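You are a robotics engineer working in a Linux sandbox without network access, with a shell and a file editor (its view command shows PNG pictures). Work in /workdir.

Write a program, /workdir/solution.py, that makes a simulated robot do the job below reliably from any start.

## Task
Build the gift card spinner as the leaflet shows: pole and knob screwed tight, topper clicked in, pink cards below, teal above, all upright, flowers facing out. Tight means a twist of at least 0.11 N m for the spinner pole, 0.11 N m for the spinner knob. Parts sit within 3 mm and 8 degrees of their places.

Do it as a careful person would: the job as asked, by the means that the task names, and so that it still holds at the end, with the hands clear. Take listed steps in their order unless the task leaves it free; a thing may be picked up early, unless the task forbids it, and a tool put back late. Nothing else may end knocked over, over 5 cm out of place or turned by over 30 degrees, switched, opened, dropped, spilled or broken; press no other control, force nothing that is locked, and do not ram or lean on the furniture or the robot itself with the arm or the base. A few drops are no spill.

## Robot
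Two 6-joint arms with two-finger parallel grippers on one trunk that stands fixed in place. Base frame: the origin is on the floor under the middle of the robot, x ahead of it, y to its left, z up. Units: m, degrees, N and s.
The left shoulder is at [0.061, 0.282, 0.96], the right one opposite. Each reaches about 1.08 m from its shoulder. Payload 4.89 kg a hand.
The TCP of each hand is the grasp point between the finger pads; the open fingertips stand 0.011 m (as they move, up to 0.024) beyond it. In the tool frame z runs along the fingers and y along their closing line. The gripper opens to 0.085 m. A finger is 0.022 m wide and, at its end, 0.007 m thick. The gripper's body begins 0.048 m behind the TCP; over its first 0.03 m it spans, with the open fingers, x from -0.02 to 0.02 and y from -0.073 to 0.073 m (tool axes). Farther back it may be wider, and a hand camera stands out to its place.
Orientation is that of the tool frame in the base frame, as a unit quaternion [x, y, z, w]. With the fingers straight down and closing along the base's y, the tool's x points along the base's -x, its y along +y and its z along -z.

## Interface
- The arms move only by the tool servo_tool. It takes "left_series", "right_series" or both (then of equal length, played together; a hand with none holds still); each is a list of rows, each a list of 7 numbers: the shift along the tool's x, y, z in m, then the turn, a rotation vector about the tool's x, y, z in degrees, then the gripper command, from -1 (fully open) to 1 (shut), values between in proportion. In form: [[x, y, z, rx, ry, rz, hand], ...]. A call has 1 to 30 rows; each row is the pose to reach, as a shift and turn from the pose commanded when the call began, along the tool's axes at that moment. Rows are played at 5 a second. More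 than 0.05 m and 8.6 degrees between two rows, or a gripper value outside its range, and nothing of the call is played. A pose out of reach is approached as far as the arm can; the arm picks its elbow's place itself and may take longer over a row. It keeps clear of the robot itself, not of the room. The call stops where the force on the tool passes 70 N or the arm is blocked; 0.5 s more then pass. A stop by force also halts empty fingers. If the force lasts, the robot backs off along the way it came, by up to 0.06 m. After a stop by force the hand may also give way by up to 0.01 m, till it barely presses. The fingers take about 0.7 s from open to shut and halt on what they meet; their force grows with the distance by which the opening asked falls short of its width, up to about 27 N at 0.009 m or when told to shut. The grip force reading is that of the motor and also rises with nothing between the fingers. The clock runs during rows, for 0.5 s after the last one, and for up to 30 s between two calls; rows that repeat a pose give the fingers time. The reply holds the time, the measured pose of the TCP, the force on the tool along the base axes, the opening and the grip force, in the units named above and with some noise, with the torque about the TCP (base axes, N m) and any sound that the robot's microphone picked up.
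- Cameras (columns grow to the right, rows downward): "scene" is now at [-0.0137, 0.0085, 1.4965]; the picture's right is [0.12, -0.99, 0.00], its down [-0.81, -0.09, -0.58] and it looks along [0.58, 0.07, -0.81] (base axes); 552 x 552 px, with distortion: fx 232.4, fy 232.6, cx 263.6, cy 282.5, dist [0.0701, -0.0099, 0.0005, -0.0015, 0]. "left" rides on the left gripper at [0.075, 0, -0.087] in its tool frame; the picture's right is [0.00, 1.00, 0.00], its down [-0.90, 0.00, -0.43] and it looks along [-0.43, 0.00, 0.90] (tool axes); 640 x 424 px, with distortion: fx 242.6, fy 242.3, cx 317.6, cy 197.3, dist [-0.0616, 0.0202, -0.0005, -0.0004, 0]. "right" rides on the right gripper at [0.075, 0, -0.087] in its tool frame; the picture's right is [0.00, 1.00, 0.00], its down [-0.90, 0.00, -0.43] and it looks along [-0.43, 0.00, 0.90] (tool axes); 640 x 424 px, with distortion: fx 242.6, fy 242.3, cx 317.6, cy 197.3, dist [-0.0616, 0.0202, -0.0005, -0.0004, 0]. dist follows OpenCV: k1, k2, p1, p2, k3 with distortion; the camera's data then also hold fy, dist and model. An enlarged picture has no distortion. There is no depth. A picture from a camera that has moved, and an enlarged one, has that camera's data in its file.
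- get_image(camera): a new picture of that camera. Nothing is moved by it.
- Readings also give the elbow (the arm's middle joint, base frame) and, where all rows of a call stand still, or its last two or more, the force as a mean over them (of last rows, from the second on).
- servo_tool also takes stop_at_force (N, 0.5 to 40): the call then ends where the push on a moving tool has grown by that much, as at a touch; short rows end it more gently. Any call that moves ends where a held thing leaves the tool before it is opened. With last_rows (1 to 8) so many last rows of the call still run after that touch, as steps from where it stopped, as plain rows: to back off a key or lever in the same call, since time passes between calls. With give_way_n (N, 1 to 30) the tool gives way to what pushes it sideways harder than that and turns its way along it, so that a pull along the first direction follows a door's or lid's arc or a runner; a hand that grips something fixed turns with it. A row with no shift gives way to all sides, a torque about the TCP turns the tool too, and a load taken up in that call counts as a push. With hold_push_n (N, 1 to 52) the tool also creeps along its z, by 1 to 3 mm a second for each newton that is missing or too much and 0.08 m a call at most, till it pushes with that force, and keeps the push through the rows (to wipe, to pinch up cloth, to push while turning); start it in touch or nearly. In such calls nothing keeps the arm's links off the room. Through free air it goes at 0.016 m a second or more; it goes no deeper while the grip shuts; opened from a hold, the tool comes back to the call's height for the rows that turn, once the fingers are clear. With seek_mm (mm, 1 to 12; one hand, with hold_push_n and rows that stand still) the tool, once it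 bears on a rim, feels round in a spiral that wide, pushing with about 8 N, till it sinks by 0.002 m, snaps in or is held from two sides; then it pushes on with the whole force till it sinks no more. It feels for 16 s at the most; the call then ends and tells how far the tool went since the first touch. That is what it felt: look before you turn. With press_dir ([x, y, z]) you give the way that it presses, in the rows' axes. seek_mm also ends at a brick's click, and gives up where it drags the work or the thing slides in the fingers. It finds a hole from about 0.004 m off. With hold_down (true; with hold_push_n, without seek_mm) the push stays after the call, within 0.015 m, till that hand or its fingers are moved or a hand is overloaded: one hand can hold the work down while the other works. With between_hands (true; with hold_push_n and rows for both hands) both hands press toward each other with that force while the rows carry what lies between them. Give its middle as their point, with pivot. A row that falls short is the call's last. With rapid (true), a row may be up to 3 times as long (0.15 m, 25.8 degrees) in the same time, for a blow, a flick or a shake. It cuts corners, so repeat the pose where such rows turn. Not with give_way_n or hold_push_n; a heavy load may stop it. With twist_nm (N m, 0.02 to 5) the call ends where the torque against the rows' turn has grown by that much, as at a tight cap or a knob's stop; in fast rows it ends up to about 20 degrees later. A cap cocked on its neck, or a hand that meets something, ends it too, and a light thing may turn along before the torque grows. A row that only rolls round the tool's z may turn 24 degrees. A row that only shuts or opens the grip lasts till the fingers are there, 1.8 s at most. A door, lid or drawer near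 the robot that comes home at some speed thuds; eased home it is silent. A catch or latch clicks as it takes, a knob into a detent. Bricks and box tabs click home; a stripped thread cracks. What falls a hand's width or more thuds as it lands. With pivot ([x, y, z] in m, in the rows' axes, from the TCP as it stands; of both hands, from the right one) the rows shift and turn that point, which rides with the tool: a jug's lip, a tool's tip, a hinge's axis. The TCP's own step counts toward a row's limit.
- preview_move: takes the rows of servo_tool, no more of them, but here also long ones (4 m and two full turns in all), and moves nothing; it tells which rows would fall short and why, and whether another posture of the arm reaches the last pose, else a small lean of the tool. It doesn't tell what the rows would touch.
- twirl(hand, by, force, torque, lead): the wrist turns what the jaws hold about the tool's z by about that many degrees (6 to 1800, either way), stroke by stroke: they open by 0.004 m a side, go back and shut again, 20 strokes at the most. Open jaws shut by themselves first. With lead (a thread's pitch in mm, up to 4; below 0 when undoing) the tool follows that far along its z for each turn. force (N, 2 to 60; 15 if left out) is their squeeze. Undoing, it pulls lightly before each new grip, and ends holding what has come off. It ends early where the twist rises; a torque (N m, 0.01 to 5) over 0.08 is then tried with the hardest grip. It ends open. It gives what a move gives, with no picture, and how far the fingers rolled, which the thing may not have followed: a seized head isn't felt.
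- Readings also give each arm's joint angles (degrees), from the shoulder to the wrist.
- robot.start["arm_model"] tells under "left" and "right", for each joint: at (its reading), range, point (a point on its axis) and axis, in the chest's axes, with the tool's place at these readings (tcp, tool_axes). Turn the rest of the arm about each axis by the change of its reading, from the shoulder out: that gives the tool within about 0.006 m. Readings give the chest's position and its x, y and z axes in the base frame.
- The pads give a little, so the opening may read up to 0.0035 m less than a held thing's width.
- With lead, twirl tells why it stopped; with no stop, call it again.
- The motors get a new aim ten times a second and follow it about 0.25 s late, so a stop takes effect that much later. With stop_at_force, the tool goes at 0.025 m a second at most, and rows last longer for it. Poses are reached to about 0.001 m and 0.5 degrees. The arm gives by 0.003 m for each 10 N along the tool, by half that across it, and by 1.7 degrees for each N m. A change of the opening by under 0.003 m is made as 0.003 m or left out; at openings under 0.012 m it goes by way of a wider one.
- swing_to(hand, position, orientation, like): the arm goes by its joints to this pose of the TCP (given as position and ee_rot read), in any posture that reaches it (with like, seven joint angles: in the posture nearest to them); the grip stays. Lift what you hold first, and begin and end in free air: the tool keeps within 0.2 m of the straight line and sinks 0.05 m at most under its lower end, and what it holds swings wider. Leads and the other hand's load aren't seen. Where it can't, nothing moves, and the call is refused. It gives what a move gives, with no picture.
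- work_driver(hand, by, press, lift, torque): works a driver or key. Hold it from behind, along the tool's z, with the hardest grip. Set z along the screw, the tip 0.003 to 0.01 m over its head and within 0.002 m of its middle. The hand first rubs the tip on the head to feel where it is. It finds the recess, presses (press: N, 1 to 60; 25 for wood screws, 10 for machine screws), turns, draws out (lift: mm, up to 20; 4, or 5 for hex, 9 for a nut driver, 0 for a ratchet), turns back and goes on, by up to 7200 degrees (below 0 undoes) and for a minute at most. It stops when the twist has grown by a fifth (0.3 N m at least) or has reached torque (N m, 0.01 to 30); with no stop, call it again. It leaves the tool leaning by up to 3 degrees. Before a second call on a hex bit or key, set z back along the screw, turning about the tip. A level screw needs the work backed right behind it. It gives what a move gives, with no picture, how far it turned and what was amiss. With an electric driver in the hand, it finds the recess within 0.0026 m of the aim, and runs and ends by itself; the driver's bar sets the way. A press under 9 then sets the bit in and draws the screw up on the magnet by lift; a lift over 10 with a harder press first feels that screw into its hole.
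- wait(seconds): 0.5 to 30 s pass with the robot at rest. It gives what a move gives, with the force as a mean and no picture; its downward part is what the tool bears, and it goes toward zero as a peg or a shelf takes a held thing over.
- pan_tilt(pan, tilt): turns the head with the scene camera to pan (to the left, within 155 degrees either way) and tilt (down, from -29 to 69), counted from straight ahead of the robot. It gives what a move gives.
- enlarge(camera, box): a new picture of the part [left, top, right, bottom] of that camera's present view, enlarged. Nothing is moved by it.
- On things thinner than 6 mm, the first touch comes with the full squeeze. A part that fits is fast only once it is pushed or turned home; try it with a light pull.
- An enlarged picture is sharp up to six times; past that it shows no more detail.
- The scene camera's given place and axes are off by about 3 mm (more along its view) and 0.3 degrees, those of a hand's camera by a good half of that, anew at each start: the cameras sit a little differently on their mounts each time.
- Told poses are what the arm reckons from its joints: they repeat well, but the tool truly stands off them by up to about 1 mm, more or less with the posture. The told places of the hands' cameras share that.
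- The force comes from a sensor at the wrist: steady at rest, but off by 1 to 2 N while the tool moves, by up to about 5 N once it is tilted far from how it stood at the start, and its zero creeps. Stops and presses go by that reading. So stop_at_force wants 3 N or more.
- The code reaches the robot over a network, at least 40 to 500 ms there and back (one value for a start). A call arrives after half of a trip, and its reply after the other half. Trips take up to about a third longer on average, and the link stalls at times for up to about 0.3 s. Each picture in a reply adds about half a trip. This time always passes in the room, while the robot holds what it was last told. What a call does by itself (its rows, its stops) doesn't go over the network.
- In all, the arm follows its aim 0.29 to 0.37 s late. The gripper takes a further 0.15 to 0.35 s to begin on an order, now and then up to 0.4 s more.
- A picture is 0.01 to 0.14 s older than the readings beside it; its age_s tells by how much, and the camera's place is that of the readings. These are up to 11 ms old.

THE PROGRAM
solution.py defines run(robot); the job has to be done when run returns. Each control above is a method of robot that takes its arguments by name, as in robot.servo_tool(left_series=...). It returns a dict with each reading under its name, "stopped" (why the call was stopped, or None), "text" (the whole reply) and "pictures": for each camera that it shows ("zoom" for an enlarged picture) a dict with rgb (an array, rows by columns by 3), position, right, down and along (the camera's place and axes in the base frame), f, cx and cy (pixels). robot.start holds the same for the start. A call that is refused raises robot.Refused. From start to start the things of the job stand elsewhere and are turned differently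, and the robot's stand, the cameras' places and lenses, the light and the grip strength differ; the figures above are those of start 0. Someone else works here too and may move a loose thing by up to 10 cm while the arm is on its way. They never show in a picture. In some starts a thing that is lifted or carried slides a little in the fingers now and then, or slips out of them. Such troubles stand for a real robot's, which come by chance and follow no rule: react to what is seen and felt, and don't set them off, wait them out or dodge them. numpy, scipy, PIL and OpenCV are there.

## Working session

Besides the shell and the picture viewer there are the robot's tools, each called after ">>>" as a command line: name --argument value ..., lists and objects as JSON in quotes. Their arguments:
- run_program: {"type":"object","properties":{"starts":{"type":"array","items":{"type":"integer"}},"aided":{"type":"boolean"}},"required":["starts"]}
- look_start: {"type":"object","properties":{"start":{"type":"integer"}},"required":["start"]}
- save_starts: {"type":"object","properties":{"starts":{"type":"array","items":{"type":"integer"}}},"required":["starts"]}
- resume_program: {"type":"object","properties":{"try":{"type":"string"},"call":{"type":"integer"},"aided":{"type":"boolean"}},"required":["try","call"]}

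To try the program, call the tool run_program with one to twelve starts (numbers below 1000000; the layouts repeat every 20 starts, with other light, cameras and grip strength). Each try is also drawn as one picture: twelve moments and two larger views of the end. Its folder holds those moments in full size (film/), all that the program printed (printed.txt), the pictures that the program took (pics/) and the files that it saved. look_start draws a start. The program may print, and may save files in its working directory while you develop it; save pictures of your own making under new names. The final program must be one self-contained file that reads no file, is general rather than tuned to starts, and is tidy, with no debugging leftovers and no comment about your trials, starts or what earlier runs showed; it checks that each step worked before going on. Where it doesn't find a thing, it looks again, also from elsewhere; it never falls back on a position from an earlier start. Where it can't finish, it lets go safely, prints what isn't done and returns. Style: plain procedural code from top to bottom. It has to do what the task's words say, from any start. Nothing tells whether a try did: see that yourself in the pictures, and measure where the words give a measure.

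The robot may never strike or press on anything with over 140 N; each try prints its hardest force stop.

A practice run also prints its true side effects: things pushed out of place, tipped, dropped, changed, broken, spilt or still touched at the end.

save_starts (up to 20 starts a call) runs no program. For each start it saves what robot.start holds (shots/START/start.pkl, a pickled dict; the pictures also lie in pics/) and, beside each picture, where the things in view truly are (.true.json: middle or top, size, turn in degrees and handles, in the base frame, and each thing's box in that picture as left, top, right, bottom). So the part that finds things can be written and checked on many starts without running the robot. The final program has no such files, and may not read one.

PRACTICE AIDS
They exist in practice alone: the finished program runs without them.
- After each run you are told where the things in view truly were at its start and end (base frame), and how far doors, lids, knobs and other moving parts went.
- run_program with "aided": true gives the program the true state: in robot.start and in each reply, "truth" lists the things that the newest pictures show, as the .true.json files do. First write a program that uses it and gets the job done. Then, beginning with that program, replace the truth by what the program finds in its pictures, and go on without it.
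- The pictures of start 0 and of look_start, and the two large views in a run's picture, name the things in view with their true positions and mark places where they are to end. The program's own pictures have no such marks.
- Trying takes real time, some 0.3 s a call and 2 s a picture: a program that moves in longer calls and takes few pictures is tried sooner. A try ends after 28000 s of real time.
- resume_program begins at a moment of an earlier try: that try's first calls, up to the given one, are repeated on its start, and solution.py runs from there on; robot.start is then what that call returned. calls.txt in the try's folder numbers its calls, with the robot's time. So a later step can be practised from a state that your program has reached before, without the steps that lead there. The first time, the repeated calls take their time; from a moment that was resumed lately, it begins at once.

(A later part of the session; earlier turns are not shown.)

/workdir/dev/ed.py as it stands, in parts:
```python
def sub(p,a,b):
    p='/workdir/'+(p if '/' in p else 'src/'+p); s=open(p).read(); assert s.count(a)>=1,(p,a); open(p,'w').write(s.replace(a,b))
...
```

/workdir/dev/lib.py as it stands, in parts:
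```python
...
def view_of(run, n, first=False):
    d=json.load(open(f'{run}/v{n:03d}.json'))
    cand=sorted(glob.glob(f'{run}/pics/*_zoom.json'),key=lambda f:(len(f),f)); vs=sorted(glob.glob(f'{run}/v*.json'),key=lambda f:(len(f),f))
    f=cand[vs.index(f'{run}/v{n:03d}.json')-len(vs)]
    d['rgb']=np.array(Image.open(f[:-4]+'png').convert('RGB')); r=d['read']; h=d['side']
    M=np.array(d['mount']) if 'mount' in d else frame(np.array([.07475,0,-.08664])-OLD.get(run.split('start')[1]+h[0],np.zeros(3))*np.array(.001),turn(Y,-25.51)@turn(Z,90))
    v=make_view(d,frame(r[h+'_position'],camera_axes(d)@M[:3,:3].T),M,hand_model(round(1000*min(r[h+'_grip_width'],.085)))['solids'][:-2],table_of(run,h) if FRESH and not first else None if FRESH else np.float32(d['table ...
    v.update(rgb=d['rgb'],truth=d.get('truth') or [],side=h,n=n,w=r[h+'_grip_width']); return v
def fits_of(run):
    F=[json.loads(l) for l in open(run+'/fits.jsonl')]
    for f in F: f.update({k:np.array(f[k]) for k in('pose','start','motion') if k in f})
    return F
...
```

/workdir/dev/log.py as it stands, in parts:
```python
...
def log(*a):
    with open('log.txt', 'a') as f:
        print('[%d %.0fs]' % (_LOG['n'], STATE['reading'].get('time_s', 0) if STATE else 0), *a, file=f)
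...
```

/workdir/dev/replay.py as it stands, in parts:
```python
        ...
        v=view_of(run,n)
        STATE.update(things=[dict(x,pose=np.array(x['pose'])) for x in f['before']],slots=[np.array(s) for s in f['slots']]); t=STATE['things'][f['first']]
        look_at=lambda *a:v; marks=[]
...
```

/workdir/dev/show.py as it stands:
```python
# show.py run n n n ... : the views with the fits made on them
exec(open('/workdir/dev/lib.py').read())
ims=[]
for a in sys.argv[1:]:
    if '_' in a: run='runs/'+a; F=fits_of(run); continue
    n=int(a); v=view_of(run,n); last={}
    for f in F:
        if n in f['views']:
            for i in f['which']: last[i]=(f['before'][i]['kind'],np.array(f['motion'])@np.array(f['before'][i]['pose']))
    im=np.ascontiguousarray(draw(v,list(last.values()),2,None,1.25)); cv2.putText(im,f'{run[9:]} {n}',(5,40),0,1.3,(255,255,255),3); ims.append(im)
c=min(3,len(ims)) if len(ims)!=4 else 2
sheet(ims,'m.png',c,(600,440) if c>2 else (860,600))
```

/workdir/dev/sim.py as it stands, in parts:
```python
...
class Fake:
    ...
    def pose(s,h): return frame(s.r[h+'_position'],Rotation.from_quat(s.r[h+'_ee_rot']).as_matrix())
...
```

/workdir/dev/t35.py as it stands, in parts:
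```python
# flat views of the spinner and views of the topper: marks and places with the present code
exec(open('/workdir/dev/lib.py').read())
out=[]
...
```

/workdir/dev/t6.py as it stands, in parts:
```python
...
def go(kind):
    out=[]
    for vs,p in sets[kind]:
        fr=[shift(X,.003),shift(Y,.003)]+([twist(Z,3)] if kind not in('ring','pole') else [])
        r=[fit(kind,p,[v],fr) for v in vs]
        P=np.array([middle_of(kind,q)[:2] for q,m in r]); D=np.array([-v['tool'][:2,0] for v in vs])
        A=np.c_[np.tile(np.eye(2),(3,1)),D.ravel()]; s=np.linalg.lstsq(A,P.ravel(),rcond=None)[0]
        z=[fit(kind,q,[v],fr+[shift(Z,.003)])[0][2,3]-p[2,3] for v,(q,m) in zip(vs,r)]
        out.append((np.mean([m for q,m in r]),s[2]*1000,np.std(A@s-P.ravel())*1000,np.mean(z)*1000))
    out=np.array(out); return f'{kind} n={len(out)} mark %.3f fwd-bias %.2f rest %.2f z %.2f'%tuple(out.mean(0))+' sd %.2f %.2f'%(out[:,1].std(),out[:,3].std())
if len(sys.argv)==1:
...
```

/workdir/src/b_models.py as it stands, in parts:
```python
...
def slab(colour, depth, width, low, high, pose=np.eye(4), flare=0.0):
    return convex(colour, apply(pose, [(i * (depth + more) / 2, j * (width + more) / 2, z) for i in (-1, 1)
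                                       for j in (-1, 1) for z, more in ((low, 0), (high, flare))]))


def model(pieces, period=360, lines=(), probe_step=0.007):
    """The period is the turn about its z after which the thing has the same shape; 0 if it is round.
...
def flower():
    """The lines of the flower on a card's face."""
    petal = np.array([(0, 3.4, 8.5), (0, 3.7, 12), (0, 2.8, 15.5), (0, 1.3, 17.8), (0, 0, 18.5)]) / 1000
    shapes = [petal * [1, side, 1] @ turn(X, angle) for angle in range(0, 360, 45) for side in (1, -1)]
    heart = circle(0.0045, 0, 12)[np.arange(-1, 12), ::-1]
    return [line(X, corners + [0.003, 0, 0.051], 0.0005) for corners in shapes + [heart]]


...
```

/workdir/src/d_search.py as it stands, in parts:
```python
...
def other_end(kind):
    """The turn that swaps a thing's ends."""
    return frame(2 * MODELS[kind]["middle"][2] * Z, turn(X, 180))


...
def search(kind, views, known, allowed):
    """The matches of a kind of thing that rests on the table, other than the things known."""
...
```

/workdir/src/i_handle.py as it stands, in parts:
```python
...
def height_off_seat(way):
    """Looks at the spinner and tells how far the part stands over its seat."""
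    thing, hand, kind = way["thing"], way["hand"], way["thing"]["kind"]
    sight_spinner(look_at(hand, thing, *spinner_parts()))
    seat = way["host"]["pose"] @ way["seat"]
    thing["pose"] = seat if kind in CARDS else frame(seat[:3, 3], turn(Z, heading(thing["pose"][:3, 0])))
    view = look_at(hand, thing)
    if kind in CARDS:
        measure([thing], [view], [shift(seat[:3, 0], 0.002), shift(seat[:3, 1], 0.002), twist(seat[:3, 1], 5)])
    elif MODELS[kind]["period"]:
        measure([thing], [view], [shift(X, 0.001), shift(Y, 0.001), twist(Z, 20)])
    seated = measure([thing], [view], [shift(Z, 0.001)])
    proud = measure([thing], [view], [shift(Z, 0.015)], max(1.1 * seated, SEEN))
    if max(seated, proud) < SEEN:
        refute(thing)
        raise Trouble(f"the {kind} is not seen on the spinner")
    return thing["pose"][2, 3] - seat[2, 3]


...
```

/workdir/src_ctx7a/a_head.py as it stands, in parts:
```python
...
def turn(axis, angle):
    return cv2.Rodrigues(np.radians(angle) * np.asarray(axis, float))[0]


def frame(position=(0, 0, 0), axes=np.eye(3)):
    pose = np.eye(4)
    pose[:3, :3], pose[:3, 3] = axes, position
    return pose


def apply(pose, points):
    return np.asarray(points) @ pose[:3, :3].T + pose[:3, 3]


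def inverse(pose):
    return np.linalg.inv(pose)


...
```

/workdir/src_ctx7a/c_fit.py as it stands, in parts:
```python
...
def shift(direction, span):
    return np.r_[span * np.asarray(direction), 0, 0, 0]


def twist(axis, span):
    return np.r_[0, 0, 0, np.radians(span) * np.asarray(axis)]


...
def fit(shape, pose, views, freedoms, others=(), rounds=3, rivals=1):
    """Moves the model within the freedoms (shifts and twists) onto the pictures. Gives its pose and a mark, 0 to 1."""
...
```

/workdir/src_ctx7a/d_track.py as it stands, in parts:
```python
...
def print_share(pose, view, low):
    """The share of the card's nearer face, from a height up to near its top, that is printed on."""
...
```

```bash
cd /workdir; export OMP_NUM_THREADS=1 OPENBLAS_NUM_THREADS=1; sed -n 41,60p dev/replay.py; R=$(cd runs; ls -d 01[6-8]_start*); (V=1 python3 dev/replay.py held topper $R > /tmp/a.txt; V=1 python3 dev/replay.py loose topper $R > /tmp/c.txt) & V=1 python3 dev/replay.py seat topper $R > /tmp/b.txt; wait; cut -c1-150 /tmp/a.txt | tail -22;  cut -c1-150 /tmp/b.txt | tail -42; tail -4 /tmp/c.txt
```

```text
        if V or np.linalg.norm(e[:2])>2 or abs(e[2])>2 or abs(dy)>1.8 or abs(dt)>2 or R[-1][3]<.36: print(run[5:],n,t['kind'],np.round(e,1),'dyaw %.1f dtilt %.1f'%(dy,dt),marks,flush=True)
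R=np.array(R); print(len(R),'median xy,z,yaw,mark',np.median(R,0),'90%',np.percentile(R,90,axis=0),'10% mark',np.percentile(R[:,3],10),'%.2f s each'%((time.time()-t0)/len(R)))
016_start38 408 topper [-0.6 -0.2 -0.4] dyaw 1.9 dtilt -0.4 [0.45, 0.45, 0.45, 0.45, 0.45]
016_start39 48 topper [ 0.7 -0.2  0.4] dyaw -0.1 dtilt 0.8 [0.64, 0.66, 0.66, 0.67, 0.67]
016_start39 422 topper [ 0.3 -1.8  0.9] dyaw -0.2 dtilt -0.2 [0.63, 0.62, 0.62, 0.62, 0.63]
016_start39 437 topper [ 0.5 -0.5  0.5] dyaw -2.3 dtilt -0.2 [0.48, 0.48, 0.48, 0.48, 0.47]
016_start4 434 topper [0.7 0.3 0.5] dyaw 0.2 dtilt 0.0 [0.57, 0.59, 0.59, 0.59, 0.59]
016_start4 451 topper [-0.8  0.9 -0.1] dyaw 0.0 dtilt -0.2 [0.68, 0.68, 0.69, 0.67, 0.69]
017_start47 576 topper [-1.1 -0.4 -0.2] dyaw -0.6 dtilt -0.3 [0.49, 0.49, 0.49, 0.49, 0.49]
017_start48 603 topper [ 0.7  0.3 -0.4] dyaw 1.8 dtilt 0.6 [0.46, 0.46, 0.46, 0.46, 0.46]
017_start52 565 topper [-0.2 -0.  -0.2] dyaw 3.8 dtilt -0.6 [0.44, 0.44, 0.45, 0.45, 0.45]
017_start53 478 topper [-1.   0.7 -0.3] dyaw 1.0 dtilt -0.2 [0.46, 0.46, 0.47, 0.46, 0.47]
018_start61 684 topper [-0.5 -0.2  0.2] dyaw 4.7 dtilt -0.4 [0.47, 0.47, 0.47, 0.47, 0.46]
018_start62 691 topper [-1.   0.4  0.1] dyaw -0.5 dtilt 0.7 [0.61, 0.61, 0.61, 0.61, 0.61]
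018_start62 747 topper [ 0.1 -0.2  0. ] dyaw -0.0 dtilt -0.0 [0.48, 0.5, 0.5, 0.67, 0.67]
018_start63 573 topper [ 0.3 -0.6 -0.6] dyaw -0.6 dtilt -0.2 [0.47, 0.47, 0.47, 0.47, 0.47]
018_start64 475 topper [-0.  -0.2 -0. ] dyaw 0.0 dtilt 1.0 [0.61, 0.62, 0.61, 0.62, 0.62]
018_start64 581 topper [-0.5  0.6 -2.3] dyaw 0.6 dtilt -0.6 [0.78, 0.71, 0.7, 0.83, 0.83]
018_start65 514 topper [-0.3 -0.1  0.6] dyaw 0.1 dtilt -0.1 [0.61, 0.61, 0.61, 0.61, 0.61]
018_start65 533 topper [ 0.5 -0.   0.8] dyaw -2.3 dtilt 0.5 [0.45, 0.45, 0.45, 0.45, 0.45]
018_start66 545 topper [-0.6  1.2  0.6] dyaw -0.1 dtilt -0.1 [0.64, 0.65, 0.66, 0.66, 0.66]
018_start66 561 topper [-0.1 -0.2 -0.1] dyaw 3.2 dtilt -0.5 [0.51, 0.5, 0.5, 0.48, 0.49]
018_start67 512 topper [ 0.1 -0.5 -0.8] dyaw -2.9 dtilt -0.3 [0.47, 0.47, 0.47, 0.47, 0.47]
30 median xy,z,yaw,mark [0.7229 0.4379 0.6288 0.53  ] 90% [3.7033 3.7981 3.7515 0.67  ] 10% mark 0.45 0.75 s each
016_start10 432 topper [-2.9 -0.7  0.6] dyaw -0.2 dtilt 0.0 [0.39, 0.46, 0.47, np.float64(0.0007173128561732689)]
016_start10 441 topper [-0.5  0.3  0.2] dyaw -0.3 dtilt 0.0 [0.68, 0.68, 0.68, np.float64(7.845077141233059e-05)]
016_start34 386 topper [-0.7  0.2 -0.7] dyaw -0.6 dtilt 0.0 [0.23, 0.48, 0.48, np.float64(0.0020224324245641245)]
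016_start34 395 topper [-0.7  0.3  0.3] dyaw -0.7 dtilt 0.0 [0.6, 0.6, 0.6, np.float64(4.307832244776488e-05)]
016_start35 381 topper [-0.5  1.   1.1] dyaw -0.2 dtilt 0.0 [0.68, 0.68, 0.69, np.float64(0.0002206224689335068)]
016_start35 392 topper [-1.6  0.7  0.2] dyaw -0.2 dtilt 0.0 [0.68, 0.68, 0.67, np.float64(7.582895279556467e-05)]
016_start36 418 topper [-3.2 -0.4  0.5] dyaw -0.1 dtilt 0.0 [0.34, 0.43, 0.43, np.float64(0.0007955815518949638)]
016_start36 427 topper [-0.7 -0.5  0.2] dyaw -0.3 dtilt 0.0 [0.62, 0.61, 0.62, np.float64(6.139630776280658e-05)]
016_start37 408 topper [-0.  -0.3  1.2] dyaw -0.3 dtilt 0.0 [0.69, 0.69, 0.7, np.float64(0.00013413028021969087)]
016_start37 417 topper [-0.6  0.2  0.2] dyaw -0.3 dtilt 0.0 [0.68, 0.68, 0.68, np.float64(7.412341077506213e-05)]
016_start38 415 topper [-3.6 -0.6  0.4] dyaw -0.3 dtilt 0.0 [0.38, 0.39, 0.4, np.float64(0.0008783073950845433)]
016_start38 424 topper [0.  0.4 0.2] dyaw -0.5 dtilt 0.0 [0.68, 0.69, 0.69, np.float64(9.582273374608707e-05)]
016_start39 444 topper [-2.3 -1.1  0.7] dyaw 0.6 dtilt 0.0 [0.42, 0.46, 0.49, np.float64(0.0006150658514749718)]
016_start39 453 topper [ 0.3 -0.9  0.3] dyaw 0.2 dtilt 0.0 [0.72, 0.72, 0.72, np.float64(1.0479371630900403e-05)]
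016_start4 458 topper [-0.8  0.6  1.2] dyaw -0.0 dtilt -0.0 [0.7, 0.7, 0.7, np.float64(7.606404364446373e-05)]
016_start4 467 topper [-0.   0.1  0.3] dyaw -0.1 dtilt 0.0 [0.68, 0.68, 0.69, np.float64(-4.08510787966998e-05)]
017_start47 583 topper [ 0.   0.8 -0.8] dyaw -2.2 dtilt 0.0 [0.26, 0.25, 0.46, np.float64(0.0020904492386543128)]
017_start47 592 topper [-0.9 -0.3  0.3] dyaw 0.5 dtilt 0.0 [0.66, 0.66, 0.66, np.float64(4.657481132119834e-05)]
017_start48 611 topper [-0.2 -1.3 -0.4] dyaw 0.3 dtilt 0.0 [0.21, 0.49, 0.49, np.float64(0.0017190529426583945)]
017_start48 620 topper [-0.6 -0.3  0.3] dyaw 0.1 dtilt 0.0 [0.64, 0.64, 0.64, np.float64(3.3043044751712713e-05)]
017_start52 573 topper [-4.5 -1.4  1.3] dyaw 1.1 dtilt 0.0 [0.36, 0.36, 0.36, np.float64(4.80992651091805e-05)]
017_start52 582 topper [-0.  -0.   0.2] dyaw 0.1 dtilt 0.0 [0.6, 0.6, 0.6, np.float64(5.074370412350149e-05)]
017_start53 485 topper [-1.1  0.8 -0.7] dyaw 0.1 dtilt 0.0 [0.22, 0.49, 0.5, np.float64(0.0019893898077719685)]
017_start53 494 topper [-0.6  0.6  0.2] dyaw -0.0 dtilt 0.0 [0.64, 0.64, 0.64, np.float64(5.386317383992978e-05)]
018_start61 691 topper [-2.5 -3.5  1.3] dyaw 0.7 dtilt 0.0 [0.43, 0.43, 0.43, np.float64(3.736296947631779e-05)]
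018_start61 700 topper [ 0.3 -1.   0.3] dyaw 0.3 dtilt 0.0 [0.69, 0.69, 0.69, np.float64(4.097861361229693e-05)]
018_start62 754 topper [-0.  -0.7  1.1] dyaw 0.0 dtilt -0.0 [0.68, 0.69, 0.69, np.float64(0.00015341137273783279)]
018_start62 765 topper [-0.3 -0.6  0.3] dyaw -0.0 dtilt 0.0 [0.68, 0.69, 0.68, np.float64(1.9509761480351884e-05)]
018_start63 581 topper [-0.3 -0.6 -0.2] dyaw -0.3 dtilt 0.0 [0.27, 0.47, 0.47, np.float64(0.0015055002493901126)]
018_start63 590 topper [ 0.  -0.2  0.2] dyaw 0.2 dtilt 0.0 [0.66, 0.66, 0.66, np.float64(6.396264652375194e-05)]
018_start64 589 topper [ 0.1  0.9 -0.9] dyaw -0.7 dtilt 0.0 [0.77, 0.78, 0.79, np.float64(0.0021586427835992295)]
018_start64 598 topper [-0.3  0.4  0.3] dyaw -0.2 dtilt 0.0 [0.66, 0.66, 0.66, np.float64(4.328805536246705e-06)]
018_start65 541 topper [-2.4 -1.3  1.3] dyaw 0.3 dtilt 0.0 [0.4, 0.4, 0.41, np.float64(4.276155813331961e-05)]
018_start65 550 topper [ 0.  -0.4  0.3] dyaw -0.2 dtilt 0.0 [0.65, 0.65, 0.65, np.float64(4.5203645493430145e-07)]
018_start66 568 topper [-1.7 -4.6  1.1] dyaw 0.6 dtilt 0.0 [0.42, 0.43, 0.44, np.float64(0.00019105848223843758)]
018_start66 577 topper [ 0.1 -0.7  0.2] dyaw 0.4 dtilt 0.0 [0.72, 0.72, 0.72, np.float64(8.977908682594737e-05)]
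018_start66 555 topper [-0.1  0.2  0.4] dyaw -0.3 dtilt -0.0 [0.76]
018_start67 504 topper [-0.3 -0.6  0.4] dyaw 0.2 dtilt -0.0 [0.74]
018_start67 507 topper [-0.4 -0.5  0.4] dyaw 0.3 dtilt -0.0 [0.72]
66 median xy,z,yaw,mark [0.6008 0.3954 0.2312 0.7   ] 90% [2.0999 0.3954 0.5726 0.76  ] 10% mark 0.555 0.17 s eachTraceback (most recent call last):
  File "/workdir/dev/replay.py", line 34, in <module>
    try: marks.append(height_off_seat(dict(thing=t,hand=v['side'],host={'pose':t['pose']},seat=np.eye(4))))
                      ~~~~~~~~~~~~~~~^^^^^^^^^^^^^^^^^^^^^^^^^^^^^^^^^^^^^^^^^^^^^^^^^^^^^^^^^^^^^^^^^^^^^
  File "/workdir/src/i_handle.py", line 232, in height_off_seat
    refute(thing)
    ~~~~~~^^^^^^^
  File "/workdir/src/g_survey.py", line 65, in refute
    STATE["refuted"].append((thing["kind"], thing["pose"]))
    ~~~~~^^^^^^^^^^^
KeyError: 'refuted'
```

```bash
cd /workdir; export OMP_NUM_THREADS=1 OPENBLAS_NUM_THREADS=1; sed -i 's/STATE.update(things=\[dict(x,pose/STATE.update(refuted=[],things=[dict(x,pose/' dev/replay.py; sed -i "s/marks.append(height_off_seat(dict(thing=t,hand=v\['side'\],host={'pose':t\['pose'\]},seat=np.eye(4))))/marks.append('%.1f'%(1000*height_off_seat(dict(thing=t,hand=v['side'],host={'pose':t['pose']},seat=np.eye(4)))))/" dev/replay.py
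R=$(cd runs; ls -d 01[6-8]_start*); python3 dev/replay.py seat carousel $R > /tmp/a.txt &
sleep 3; python3 - <<'E'
exec(open('/workdir/dev/ed.py').read())
sub('src/i_handle.py','''[shift(X, 0.001), shift(Y, 0.001), twist(Z, 20)])''','''[shift(X, 0.001), shift(Y, 0.001), shift(Z, 0.003), twist(Z, 20)])''')
E
python3 dev/replay.py seat carousel $R > /tmp/c.txt; python3 dev/replay.py seat topper $R > /tmp/b.txt; wait; tail -8 /tmp/a.txt | cut -c1-150; echo; tail -8 /tmp/c.txt | cut -c1-150; echo;  cut -c1-150 /tmp/b.txt | tail -22
```

```text
017_start47 129 carousel [-2.  -0.3 -0.2] dyaw -0.2 dtilt 0.0 [0.56, 0.56, 0.57, '0.2']
018_start60 124 carousel [ 0.3  0.  -1.1] dyaw 2.2 dtilt 8.0 [0.36, 0.36, 0.36, '0.1']
018_start60 127 carousel [ 0.2 -0.2 -1.8] dyaw 0.7 dtilt 8.0 [0.31, 0.32, 0.32, '0.7']
018_start66 314 carousel [-1.8 -0.9  0.3] dyaw -0.3 dtilt 0.0 [0.58, 0.59, 0.59, '-0.3']
018_start67 321 carousel [-1.5  1.4  0. ] dyaw 0.0 dtilt 0.0 [0.5, 0.49, 0.5, '-0.0']
43 median xy,z,yaw,mark [0.6811 0.0708 0.2537 0.57  ] 90% [1.64   0.2881 0.5328 0.59  ] 10% mark 0.512 0.48 s each

018_start60 124 carousel [ 0.5  0.1 -1.5] dyaw 2.3 dtilt 8.0 [0.35, 0.36, 0.36, '0.4']
018_start60 127 carousel [ 0.1 -0.1  1.2] dyaw 1.1 dtilt 8.0 [0.33, 0.34, 0.35, '-2.3']
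018_start60 140 carousel [-0.2  2.   0.7] dyaw 0.1 dtilt 0.0 [0.49, 0.49, 0.49, '-0.7']
018_start62 91 carousel [-0.3  1.3  2.2] dyaw -0.0 dtilt 0.0 [0.49, 0.49, 0.5, '-2.2']
018_start66 314 carousel [-2.2 -0.9  0.8] dyaw -0.3 dtilt 0.0 [0.56, 0.56, 0.56, '-0.8']
43 median xy,z,yaw,mark [0.8794 0.5823 0.2354 0.56  ] 90% [1.6243 1.5087 0.5549 0.598 ] 10% mark 0.492 0.48 s each

018_start64 589 topper [  2.4   1.4 -11.6] dyaw -0.2 dtilt 0.0 [0.75, 0.75, 0.75, '12.9']
018_start67 671 topper [-113.9  294.    -5.1] dyaw 25.7 dtilt -0.0 [0.15, 0.15, 0.15, 'the topper is not seen on the spinner']
38 median xy,z,yaw,mark [0.5662 0.6402 0.2733 0.645 ] 90% [1.086  0.9786 0.8709 0.693 ] 10% mark 0.487 0.35 s each
```

```bash
cd /workdir; awk -F'[][ ]' '$2>=549 && $2<=585' runs/018_start60/log.txt | cut -c1-200 | grep -v "fit built" | head -30; echo ...; awk -F'[][ ]' '$2>=713' runs/018_start60/log.txt | cut -c1-200 | grep -v "fit built" | grep -v "v7[0-4].,"| tail -42
```

```text
[549 1408s]   search foot v527-549 [([0.704, 0.032, 0.78], 0.37, '4'), ([0.673, 0.005, 0.78], 0.21, '41')]
[549 1408s]   fit loose topper v549 (0.9479 -0.0775 0.7485 x-170.4 t96.0/10) d [-1.1 0.4 0.0] 0.3deg mark 0.72! true[-1.1 -1.1 0.4] t96
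[549 1408s]   fit loose block v549 (0.8819 -0.1547 0.7400 x-0.4 t0.0/0) d [-0.1 0.5 0.0] 0.7deg mark 0.44! true[-1.9 -0.3 0.0] t0
[549 1408s]   in place teal [('(0.7303 -0.0123 0.8781 x-59.3 t0.0/0)', 0.13)]
[549 1408s]   search teal v527-549 [([0.762, -0.057, 0.743], 0.55, '10'), ([0.732, 0.024, 0.786], 0.37, '41'), ([0.731, 0.024, 0.778], 0.35, '46')]
[549 1408s] DRAG teal (0.7628 -0.0947 0.7430 x91.1 t90.0/91) 3.8 right (0.7621 -0.0648 0.7675 y90.0 p20.0) [ 0.0122 -0.0689  0.    ]
[553 1423s]   fit loose teal v553 (0.7617 -0.0919 0.7430 x89.9 t90.0/90) d [-1.2 2.8 0.0] 1.2deg mark 0.62 true[-2.8 -3.2 9.2] t80
[553 1423s]   way round True [0.71 0.77] True
[553 1423s]   fit loose teal v553 (0.7617 -0.0891 0.7430 x-153.6 t90.0/90) d [-0.0 2.9 0.0] 0.0deg mark 0.43 true[-2.8 -6.1 8.8] t80
[554 1426s]    reply servo_tool ['stopped in row 9 (right hand): TOUCH'] 
[554 1426s]   play {'stop_at_force': 4} off [0.6 -0.6 23.3] F [-0.4, -0.5, 0.3] M [0.07, -0.13, -0.05]
[555 1431s]   play {'hold_push_n': 5} off [-0.1 1.6 -12.7] F [-2.6, 3.1, 4.7] M [0.23, -0.17, -0.09]
[582 1484s]   search foot v560-582 [([0.702, 0.031, 0.78], 0.37, '4'), ([0.886, -0.181, 0.78], 0.13, '283')]
[582 1484s]   fit loose topper v582 (0.9494 -0.0775 0.7485 x-170.8 t96.0/9) d [0.3 0.4 0.0] 0.0deg mark 0.68! true[-2.6 -1.0 0.4] t96
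[582 1484s]   fit loose block v582 (0.8818 -0.1552 0.7400 x0.2 t0.0/0) d [-0.2 -0.0 0.0] 1.3deg mark 0.44! true[-1.8 0.2 0.0] t0
[582 1484s]   in place teal [('(0.7287 -0.0134 0.8856 x-59.3 t0.0/0)', 0.2)]
[582 1484s]   search teal v560-582 [([0.763, -0.056, 0.743], 0.61, '10'), ([0.74, -0.069, 0.786], 0.38, '41'), ([0.752, 0.053, 0.786], 0.35, '27')]
[582 1484s] DRAG teal (0.7642 -0.0943 0.7430 x91.1 t90.0/91) 3.7 right (0.7635 -0.0644 0.7675 y90.0 p20.0) [ 0.0122 -0.0689  0.    ]
...
[750 1893s]   fit loose teal v750 (0.7601 -0.1371 0.7430 x98.9 t90.0/99) d [-2.2 0.6 0.0] 0.1deg mark 0.85 true[-0.2 -0.6 0.2] t90
[750 1893s]   way round True [0.63 0.79] True
[750 1893s]   fit loose teal v750 (0.7601 -0.1372 0.7430 x-144.5 t90.0/99) d [-0.1 -0.0 0.0] 0.0deg mark 0.73 true[-0.1 -0.5 -0.2] t90
[750 1893s] CARRY teal loose right (0.7500 -0.0733 0.7626 y99.0 p10.0) -> table (0.7240 -0.1603 0.7626 y-150.0 p10.0) cost 9.4
[753 1900s]   fit loose teal v753 (0.7604 -0.1374 0.7430 x-144.5 t90.0/99) d [0.3 -0.3 0.0] 0.0deg mark 0.73 true[-0.4 -0.3 -0.2] t90
[753 1900s]   way round False [0.63 0.75] True
[755 1903s]   play {'stop_at_force': 5} off [-0.7 0.1 0.8] F [-1.2, -1.2, -0.2] M [0.21, -0.22, -0.07]
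[756 1903s]   fit loose teal v756 (0.7604 -0.1374 0.7430 x-144.5 t90.0/99) d [-0.0 0.1 0.0] 0.0deg mark 0.73 true[-0.4 -0.3 -0.2] t90
[757 1904s]   play {'stop_at_force': 5} off [0.5 0.3 0.5] F [-0.9, -0.9, -0.4] M [0.15, -0.16, -0.04]
[758 1906s]   grip 0.0559 31.8 F [-1.0, -1.1, -0.5]
[764 1924s]   fit held teal v764 (0.7804 -0.1276 0.7729 x-96.4 t90.5/-150) d [0.4 0.2 0.0] 0.5deg mark 0.69 true[-0.4 0.7 0.2] t90
[764 1924s]   fit held teal v764 (0.7803 -0.1274 0.7731 x-124.0 t90.5/-150) d [0.4 0.0 -0.1] 0.0deg mark 0.69 true[-0.4 0.6 0.1] t90
[764 1924s]   fit held teal v764 (0.7805 -0.1276 0.7731 x-96.7 t90.5/-150) d [0.0 0.2 0.0] 0.5deg mark 0.69 true[-0.4 0.7 0.1] t90
[764 1924s]   fit held teal v764 (0.7804 -0.1273 0.7736 x-135.3 t91.0/-150) d [0.4 0.0 -0.7] 0.5deg mark 0.69 true[-0.4 0.6 -0.1] t90
[764 1924s]   fit held teal v764 (0.7805 -0.1275 0.7736 x-113.0 t91.0/-150) d [0.0 0.2 0.0] 0.5deg mark 0.70 true[-0.5 0.6 -0.1] t90
[766 1929s]    reply servo_tool ['stopped in row 13 (right hand): TOUCH'] 
[766 1929s]   play {'stop_at_force': 4} off [0.3 -0.2 3.9] F [-1.4, 0.4, 1.3] M [0.02, -0.22, 0.03]
[768 1932s] CARRY teal loose right (0.7187 -0.1633 0.7635 y30.0 p40.0) -> SPINNER (0.7400 -0.0306 0.9578 y-60.0 p-50.0) cost 6.6
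[773 1945s]   fit loose teal v773 (0.7827 -0.1260 0.7430 x-33.3 t90.0/-150) d [2.6 1.9 0.0] 0.1deg mark 0.46 true[-1.7 -0.8 -0.2] t90
[773 1945s]   way round True [0. 0.] False
[773 1945s]   fit loose teal v773 (0.7826 -0.1260 0.7430 x134.1 t90.0/-150) d [-0.0 0.0 0.0] 0.0deg mark 0.55 true[-1.6 -0.9 0.2] t90
[773 1945s] CARRY teal loose right (0.7213 -0.1615 0.7635 y30.1 p40.0) -> table (0.7222 -0.3302 0.8188 y20.1 p-50.0) cost 9.2
[776 1950s]   fit loose teal v776 (0.7825 -0.1265 0.7430 x133.9 t90.0/-150) d [-0.1 -0.5 0.0] 0.2deg mark 0.56 true[-1.5 -0.5 0.2] t90
[776 1950s]   way round False [0. 0.] False
[778 1954s]   play {'stop_at_force': 5} off [-0.1 0.3 0.2] F [-0.1, -0.6, -2.0] M [0.1, -0.24, 0.02]
[779 1954s]   fit loose teal v779 (0.7832 -0.1262 0.7430 x133.8 t90.0/-150) d [0.7 0.3 0.0] 0.2deg mark 0.59 true[-2.1 -0.9 0.2] t90
[780 1955s]   play {'stop_at_force': 5} off [0.4 -0.0 -0.5] F [-0.4, -1.2, -2.3] M [0.21, -0.31, 0.05]
[781 1956s]   grip 0.0559 31.6 F [-0.4, -0.9, -2.3]
[785 1965s]   fit held teal v785 (0.7056 -0.3398 0.7775 x-158.7 t2.7/110) d [-0.6 -3.1 -0.1] 3.3deg mark 0.47 true[-2.8 1.1 2.4] t4
[785 1965s]   fit held teal v785 (0.7025 -0.3377 0.7859 x-159.9 t0.5/-64) d [7.2 -0.0 -3.8] 0.2deg mark 0.47 true[-0.4 1.0 -6.1] t4
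[785 1965s]   fit held teal v785 (0.7024 -0.3376 0.7859 x-159.9 t0.5/-64) d [-0.0 0.1 -0.0] 0.0deg mark 0.48 true[-0.4 1.0 -6.1] t4
[785 1965s]   fit held teal v785 (0.7011 -0.3381 0.7795 x-159.9 t3.3/12) d [3.2 0.0 1.4] 3.3deg mark 0.78 true[-1.1 0.7 0.4] t4
[785 1965s]   fit held teal v785 (0.7011 -0.3379 0.7795 x-159.9 t3.3/10) d [-0.0 0.2 -0.0] 0.1deg mark 0.78 true[-1.1 0.6 0.4] t4
[787 1970s]    reply servo_tool ['stopped in row 13 (right hand): TOUCH'] 
[787 1970s]   play {'stop_at_force': 4} off [-0.2 -0.1 2.9] F [-1.2, 2.4, 2.8] M [-0.06, -0.31, 0.23]
[788 1971s]    reply servo_tool ['stopped in row 3 (right hand): TOUCH'] 
[788 1971s]   play {'stop_at_force': 4} off [0.0 0.0 3.9] F [-1.2, 2.3, 2.9] M [-0.05, -0.3, 0.22]
[790 1975s] CARRY teal loose right (0.7029 -0.3373 0.8215 y20.1 p0.0) -> SPINNER (0.7297 -0.0129 0.9605 y120.0 p0.0) cost 2.6
[793 1979s]   fit loose teal v793 (0.7033 -0.3377 0.7480 x-159.8 t0.0/0) d [0.4 -0.4 0.0] 0.1deg mark 0.46 true[-1.2 -0.3 -0.1] t0
[793 1979s]   way round True [0. 0.] False
[793 1979s]   fit loose teal v793 (0.7033 -0.3377 0.7480 x20.2 t0.0/0) d [-0.0 0.0 0.0] 0.0deg mark 0.81 true[-1.5 -0.4 -0.1] t0
[795 1984s] END built 13 real 2150
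```

```bash
cd /workdir; export OMP_NUM_THREADS=1 OPENBLAS_NUM_THREADS=1; python3 dev/show.py 018_start60 553 753 773 776 785 793
```

```text
(no output)
```

View /workdir/m.png

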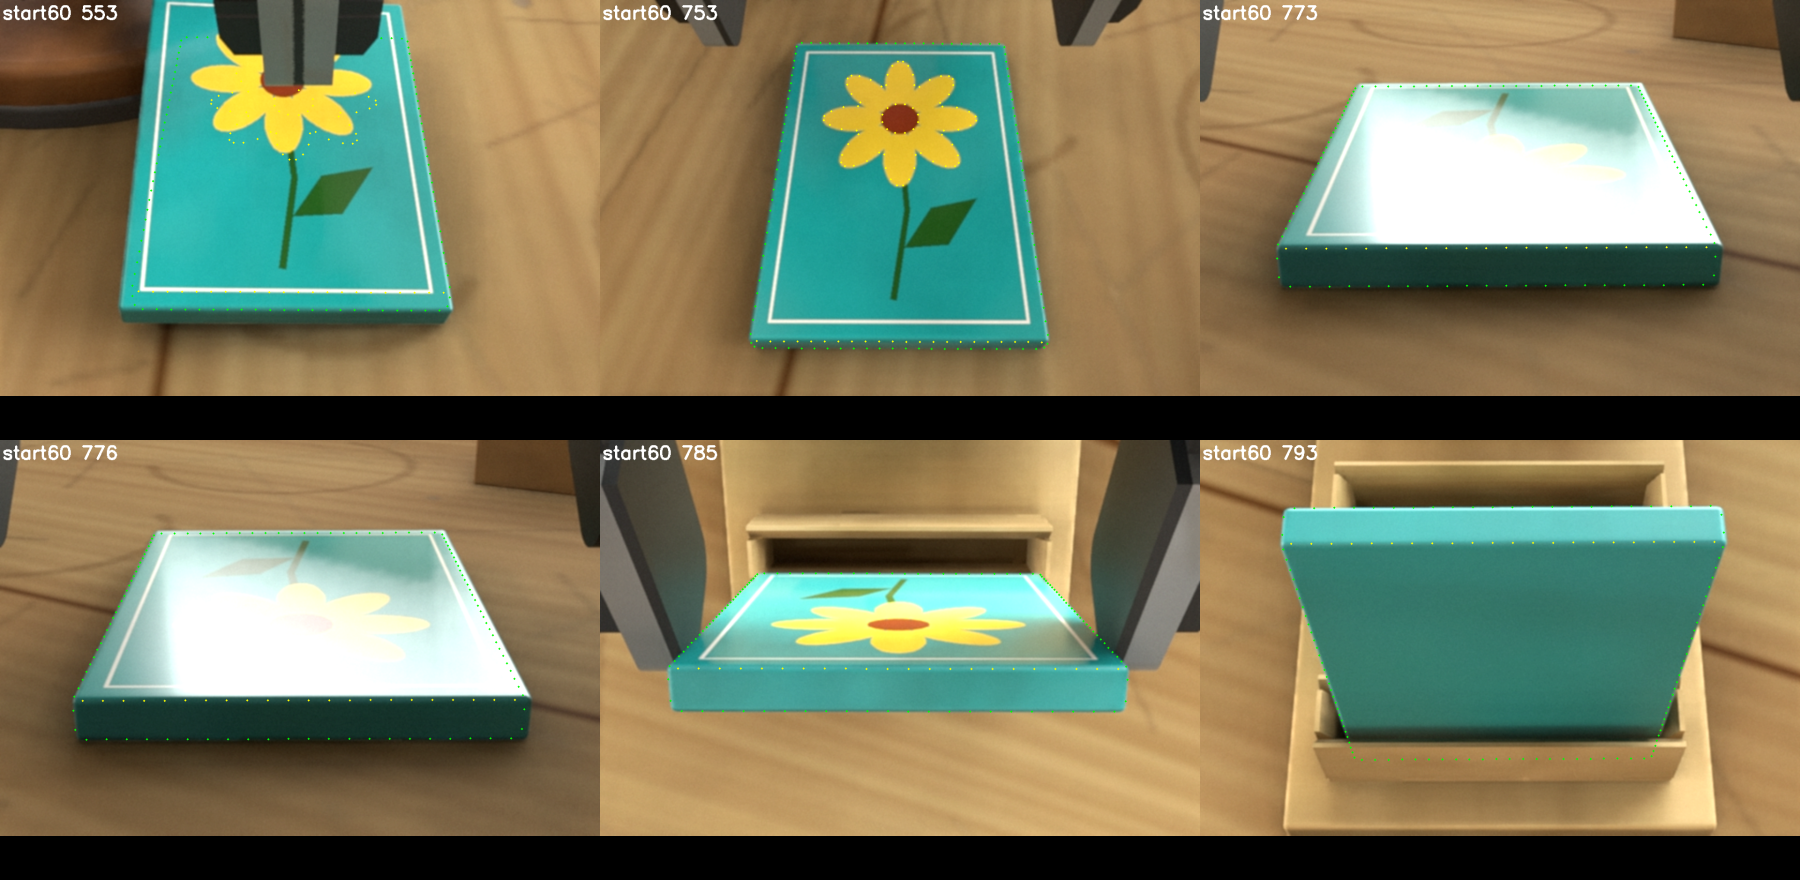

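```bash
cd /workdir; export OMP_NUM_THREADS=1 OPENBLAS_NUM_THREADS=1; grep -n "print_share\|card_way_round\|right_way_round" -r dev/*.py src | cut -c1-160; cat > dev/t36.py <<'E'
exec(open('/workdir/dev/lib.py').read())
import re
FL=model([slab("pink", 0.0053, 0.0551, 0.0003, 0.076) | {"samples": np.zeros((0, 15))}], lines=flower())
rows=[]
for run in sys.argv[1:]:
    ns=[]; last=None
    for l in open(run+'/log.txt'):
        m=re.search(r'fit loose (pink|teal) v(\d+)',l)
        if m: last=int(m[2])
        elif 'way round' in l and re.search(r'\[.*\] (True|False)|\] None',l) and last==int(l[1:l.index(' ')]): ns.append(last)
    F=fits_of(run)
    for n in ns:
        f=[f for f in F if f['views']==[n]][0]; b=f['before'][f['first']]; pose=np.array(f['motion'])@np.array(b['pose']); v=view_of(run,n)
        before=apply(inverse(pose),v['pose'][:3,3])[0]
        if abs(before)<.03: continue
        facing=pose if before>0 else pose@frame(axes=turn(Z,180))
        opts=[facing,facing@other_end('pink')]
        ms=[fit(FL,o,[v],[shift(o[:3,1],.002),shift(o[:3,2],.004)],rounds=2)[1] for o in opts]
        print(run[5:],n,b['kind'],'z%.3f up%.2f before %.3f'%(pose[2,3],pose[2,2],before),'%.2f %.2f'%tuple(ms),'old %.2f %.2f'%(print_share(pose,v,.028),print_share(pose,v,.046)),flush=True)
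E
python3 dev/t36.py runs/01[56]_start* > /tmp/a.txt & python3 dev/t36.py runs/01[78]_start* > /tmp/b.txt; wait; cat /tmp/a.txt /tmp/b.txt > /tmp/c.txt; wc -l /tmp/c.txt; awk '{m=($8>$9)?$8:$9; if (m<0.45 || $9>0.25) print}' /tmp/c.txt | head -60; awk '{print $8}' /tmp/c.txt | sort -n | awk '{a[NR]=$1} END{print a[int(NR*.1)],a[int(NR*.5)],a[int(NR*.9)]}'
```

```text
dev/log.py:81:_prw = right_way_round
dev/log.py:82:def right_way_round(thing, view):
dev/log.py:84:    extra = np.round(seam_strengths(pose, view), 3) if kind == 'knob' else np.round([print_share(pose, view, h) for h in (.028, .046)], 2) if kind
dev/sim.py:34:def right_way_round(t,v):
src/i_handle.py:7:    pose = right_way_round(thing, view)
src/d_track.py:57:def print_share(pose, view, low):
src/d_track.py:66:def card_way_round(card, view):
src/d_track.py:74:    printed = print_share(shown, view, 0.028) > 0.1
src/d_track.py:75:    if printed and (print_share(shown, view, 0.046) > 0.35) != (shown is pose):
src/d_track.py:81:def right_way_round(thing, view):
src/d_track.py:88:        return card_way_round(thing, view)
227 /tmp/c.txt
016_start10 315 teal z0.748 up1.00 before 0.073 0.55 0.33 old 0.50 0.64
016_start10 335 teal z0.748 up1.00 before 0.073 0.55 0.29 old 0.52 0.64
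016_start10 376 teal z0.748 up1.00 before 0.075 0.55 0.27 old 0.50 0.67
016_start34 130 pink z0.748 up1.00 before 0.091 0.52 0.26 old 0.42 0.54
016_start34 151 pink z0.748 up1.00 before 0.091 0.52 0.26 old 0.43 0.54
016_start34 272 teal z0.748 up1.00 before 0.075 0.54 0.30 old 0.52 0.70
016_start34 292 teal z0.748 up1.00 before 0.073 0.54 0.29 old 0.49 0.63
016_start34 313 teal z0.748 up1.00 before 0.077 0.54 0.29 old 0.50 0.63
016_start34 332 teal z0.748 up1.00 before 0.077 0.54 0.28 old 0.63 0.63
016_start35 196 pink z0.748 up1.00 before 0.090 0.53 0.27 old 0.43 0.55
016_start35 283 teal z0.748 up1.00 before 0.074 0.54 0.33 old 0.48 0.62
016_start35 302 teal z0.748 up1.00 before 0.074 0.54 0.28 old 0.52 0.67
016_start35 323 teal z0.748 up1.00 before 0.074 0.55 0.29 old 0.53 0.63
016_start35 345 teal z0.748 up1.00 before 0.075 0.55 0.28 old 0.49 0.62
016_start36 344 teal z0.748 up1.00 before 0.074 0.55 0.27 old 0.50 0.63
016_start36 364 teal z0.748 up1.00 before 0.075 0.55 0.26 old 0.49 0.66
016_start37 270 teal z0.748 up1.00 before 0.075 0.55 0.30 old 0.48 0.63
016_start37 329 teal z0.748 up1.00 before 0.074 0.55 0.28 old 0.49 0.63
016_start37 350 teal z0.748 up1.00 before 0.074 0.55 0.28 old 0.52 0.66
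016_start37 370 teal z0.748 up1.00 before 0.075 0.55 0.27 old 0.51 0.65
016_start38 217 pink z0.748 up1.00 before 0.089 0.53 0.26 old 0.43 0.55
016_start38 322 teal z0.748 up1.00 before 0.073 0.55 0.27 old 0.52 0.67
016_start38 342 teal z0.748 up1.00 before 0.075 0.55 0.27 old 0.55 0.69
016_start38 362 teal z0.748 up1.00 before 0.074 0.55 0.29 old 0.50 0.64
016_start38 381 teal z0.748 up1.00 before 0.075 0.55 0.31 old 0.49 0.64
016_start39 194 pink z0.748 up1.00 before 0.091 0.53 0.27 old 0.43 0.54
016_start39 328 teal z0.748 up1.00 before 0.074 0.54 0.30 old 0.53 0.66
016_start39 349 teal z0.748 up1.00 before 0.077 0.55 0.26 old 0.48 0.63
016_start39 370 teal z0.748 up1.00 before 0.075 0.55 0.28 old 0.51 0.64
016_start39 390 teal z0.748 up1.00 before 0.075 0.55 0.29 old 0.55 0.66
016_start4 158 pink z0.748 up1.00 before 0.089 0.53 0.27 old 0.42 0.54
016_start4 305 teal z0.748 up1.00 before 0.073 0.55 0.30 old 0.49 0.63
016_start4 326 teal z0.748 up1.00 before 0.074 0.55 0.28 old 0.49 0.62
016_start4 347 teal z0.748 up1.00 before 0.073 0.55 0.29 old 0.48 0.62
016_start4 368 teal z0.748 up1.00 before 0.073 0.55 0.33 old 0.49 0.63
017_start45 195 pink z0.748 up1.00 before 0.089 0.52 0.26 old 0.42 0.54
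017_start45 212 pink z0.748 up1.00 before 0.089 0.52 0.26 old 0.42 0.53
017_start47 204 pink z0.748 up1.00 before 0.090 0.53 0.26 old 0.42 0.54
017_start47 470 teal z0.748 up1.00 before 0.075 0.54 0.29 old 0.48 0.62
017_start47 490 teal z0.748 up1.00 before 0.076 0.54 0.29 old 0.49 0.63
017_start47 549 teal z0.748 up1.00 before 0.075 0.55 0.26 old 0.50 0.64
017_start48 135 pink z0.748 up1.00 before 0.090 0.53 0.27 old 0.43 0.55
017_start48 176 pink z0.748 up1.00 before 0.091 0.54 0.28 old 0.42 0.53
017_start48 262 pink z0.743 up0.00 before -0.123 0.11 0.10 old 0.00 0.00
017_start48 281 pink z0.743 up0.00 before -0.147 0.06 0.05 old 0.00 0.00
017_start48 514 teal z0.748 up1.00 before 0.072 0.55 0.27 old 0.52 0.67
017_start48 557 teal z0.748 up1.00 before 0.075 0.56 0.28 old 0.49 0.64
017_start48 575 teal z0.748 up1.00 before 0.073 0.55 0.28 old 0.48 0.62
017_start52 494 teal z0.748 up1.00 before 0.075 0.53 0.26 old 0.62 0.62
017_start52 514 teal z0.748 up1.00 before 0.073 0.53 0.28 old 0.48 0.63
017_start53 217 pink z0.748 up1.00 before 0.088 0.53 0.26 old 0.42 0.53
017_start53 388 teal z0.748 up1.00 before 0.075 0.54 0.30 old 0.48 0.62
017_start53 407 teal z0.748 up1.00 before 0.076 0.55 0.31 old 0.56 0.80
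017_start53 428 teal z0.748 up1.00 before 0.073 0.55 0.27 old 0.48 0.62
017_start53 448 teal z0.748 up1.00 before 0.074 0.55 0.28 old 0.56 0.77
018_start60 455 teal z0.748 up1.00 before 0.072 0.55 0.27 old 0.50 0.64
018_start60 474 teal z0.748 up1.00 before 0.074 0.55 0.26 old 0.49 0.63
018_start60 495 teal z0.748 up1.00 before 0.075 0.55 0.29 old 0.50 0.64
018_start60 512 teal z0.748 up1.00 before 0.075 0.55 0.30 old 0.50 0.64
018_start60 553 teal z0.743 up0.00 before -0.109 0.20 0.12 old 0.71 0.77
0.18 0.53 0.55
```

```bash
cd /workdir; awk '{m=($8>$9)?$8:$9; if (m<0.49 || $9>0.34) print}' /tmp/c.txt | head -60; awk '{m=($8>$9)?$8:$9; if (m>=0.49) print m}' /tmp/c.txt | sort -n | uniq -c | tr '\n' ' '
```

```text
017_start48 262 pink z0.743 up0.00 before -0.123 0.11 0.10 old 0.00 0.00
017_start48 281 pink z0.743 up0.00 before -0.147 0.06 0.05 old 0.00 0.00
018_start60 289 pink z0.748 up1.00 before 0.083 0.47 0.19 old 0.41 0.57
018_start60 553 teal z0.743 up0.00 before -0.109 0.20 0.12 old 0.71 0.77
018_start60 586 teal z0.743 up0.00 before -0.109 0.18 0.17 old 0.72 0.78
018_start60 619 teal z0.743 up0.00 before -0.109 0.26 0.13 old 0.72 0.77
018_start60 651 teal z0.743 up0.00 before -0.142 0.37 0.15 old 0.82 0.88
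018_start60 684 teal z0.743 up0.00 before -0.109 0.15 0.12 old 0.72 0.81
018_start60 717 teal z0.743 up0.00 before -0.142 0.27 0.14 old 0.64 0.88
018_start60 773 teal z0.743 up0.00 before 0.054 0.33 0.25 old 0.00 0.00
018_start60 776 teal z0.743 up0.00 before -0.053 0.35 0.23 old 0.00 0.00
018_start60 793 teal z0.748 up1.00 before 0.076 0.08 0.22 old 0.00 0.00
018_start61 498 teal z0.768 up0.00 before -0.088 0.21 0.54 old 0.27 0.10
018_start61 531 teal z0.743 up0.00 before -0.123 0.07 0.05 old 0.01 0.00
018_start61 548 teal z0.743 up0.00 before -0.151 0.05 0.05 old 0.00 0.00
018_start61 566 teal z0.748 up1.00 before 0.076 0.19 0.54 old 0.48 0.13
018_start61 569 teal z0.824 up-1.00 before -0.047 0.29 0.08 old 0.11 0.17
018_start61 592 teal z0.743 up0.00 before -0.147 0.08 0.08 old 0.00 0.00
018_start61 613 teal z0.748 up1.00 before -0.074 0.10 0.22 old 0.00 0.00
018_start62 242 pink z0.771 up0.23 before 0.077 0.09 0.08 old 0.02 0.00
018_start62 286 pink z0.769 up0.15 before -0.118 0.08 0.09 old 0.00 0.00
018_start62 304 pink z0.743 up0.00 before -0.151 0.09 0.08 old 0.00 0.00
018_start62 321 pink z0.748 up1.00 before 0.093 0.22 0.53 old 0.27 0.14
018_start62 325 pink z0.824 up-1.00 before -0.114 0.19 0.13 old 0.12 0.20
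018_start62 342 pink z0.743 up0.00 before -0.151 0.09 0.07 old 0.00 0.00
018_start62 359 pink z0.748 up1.00 before -0.057 0.12 0.29 old 0.00 0.00
018_start62 568 teal z0.743 up0.00 before -0.153 0.09 0.11 old 0.00 0.00
018_start62 593 teal z0.748 up1.00 before 0.076 0.05 0.04 old 0.05 0.99
018_start62 597 teal z0.748 up1.00 before 0.084 0.31 0.08 old 0.37 0.46
018_start62 638 teal z0.748 up0.54 before 0.146 0.04 0.14 old 0.00 0.00
018_start62 665 teal z0.748 up1.00 before 0.076 0.19 0.18 old 0.63 0.58
018_start63 308 pink z0.740 up1.00 before 0.075 0.07 0.15 old 0.00 0.00
018_start63 356 pink z0.740 up1.00 before 0.089 0.09 0.15 old 0.00 0.00
018_start65 417 teal z0.748 up1.00 before -0.099 0.22 0.19 old 0.50 0.45
018_start65 420 teal z0.748 up1.00 before 0.104 0.24 0.21 old 0.53 0.40
018_start65 460 teal z0.740 up1.00 before 0.074 0.19 0.55 old 0.28 0.13
018_start66 464 teal z0.743 up0.00 before -0.119 0.09 0.06 old 0.00 0.00
018_start66 480 teal z0.743 up0.00 before -0.145 0.07 0.05 old 0.00 0.00
018_start66 497 teal z0.748 up1.00 before 0.072 0.19 0.52 old 0.29 0.12
018_start67 282 pink z0.740 up1.00 before 0.076 0.08 0.14 old 0.00 0.00
      3 0.51      25 0.52      71 0.53      31 0.54      60 0.55       2 0.56 
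```

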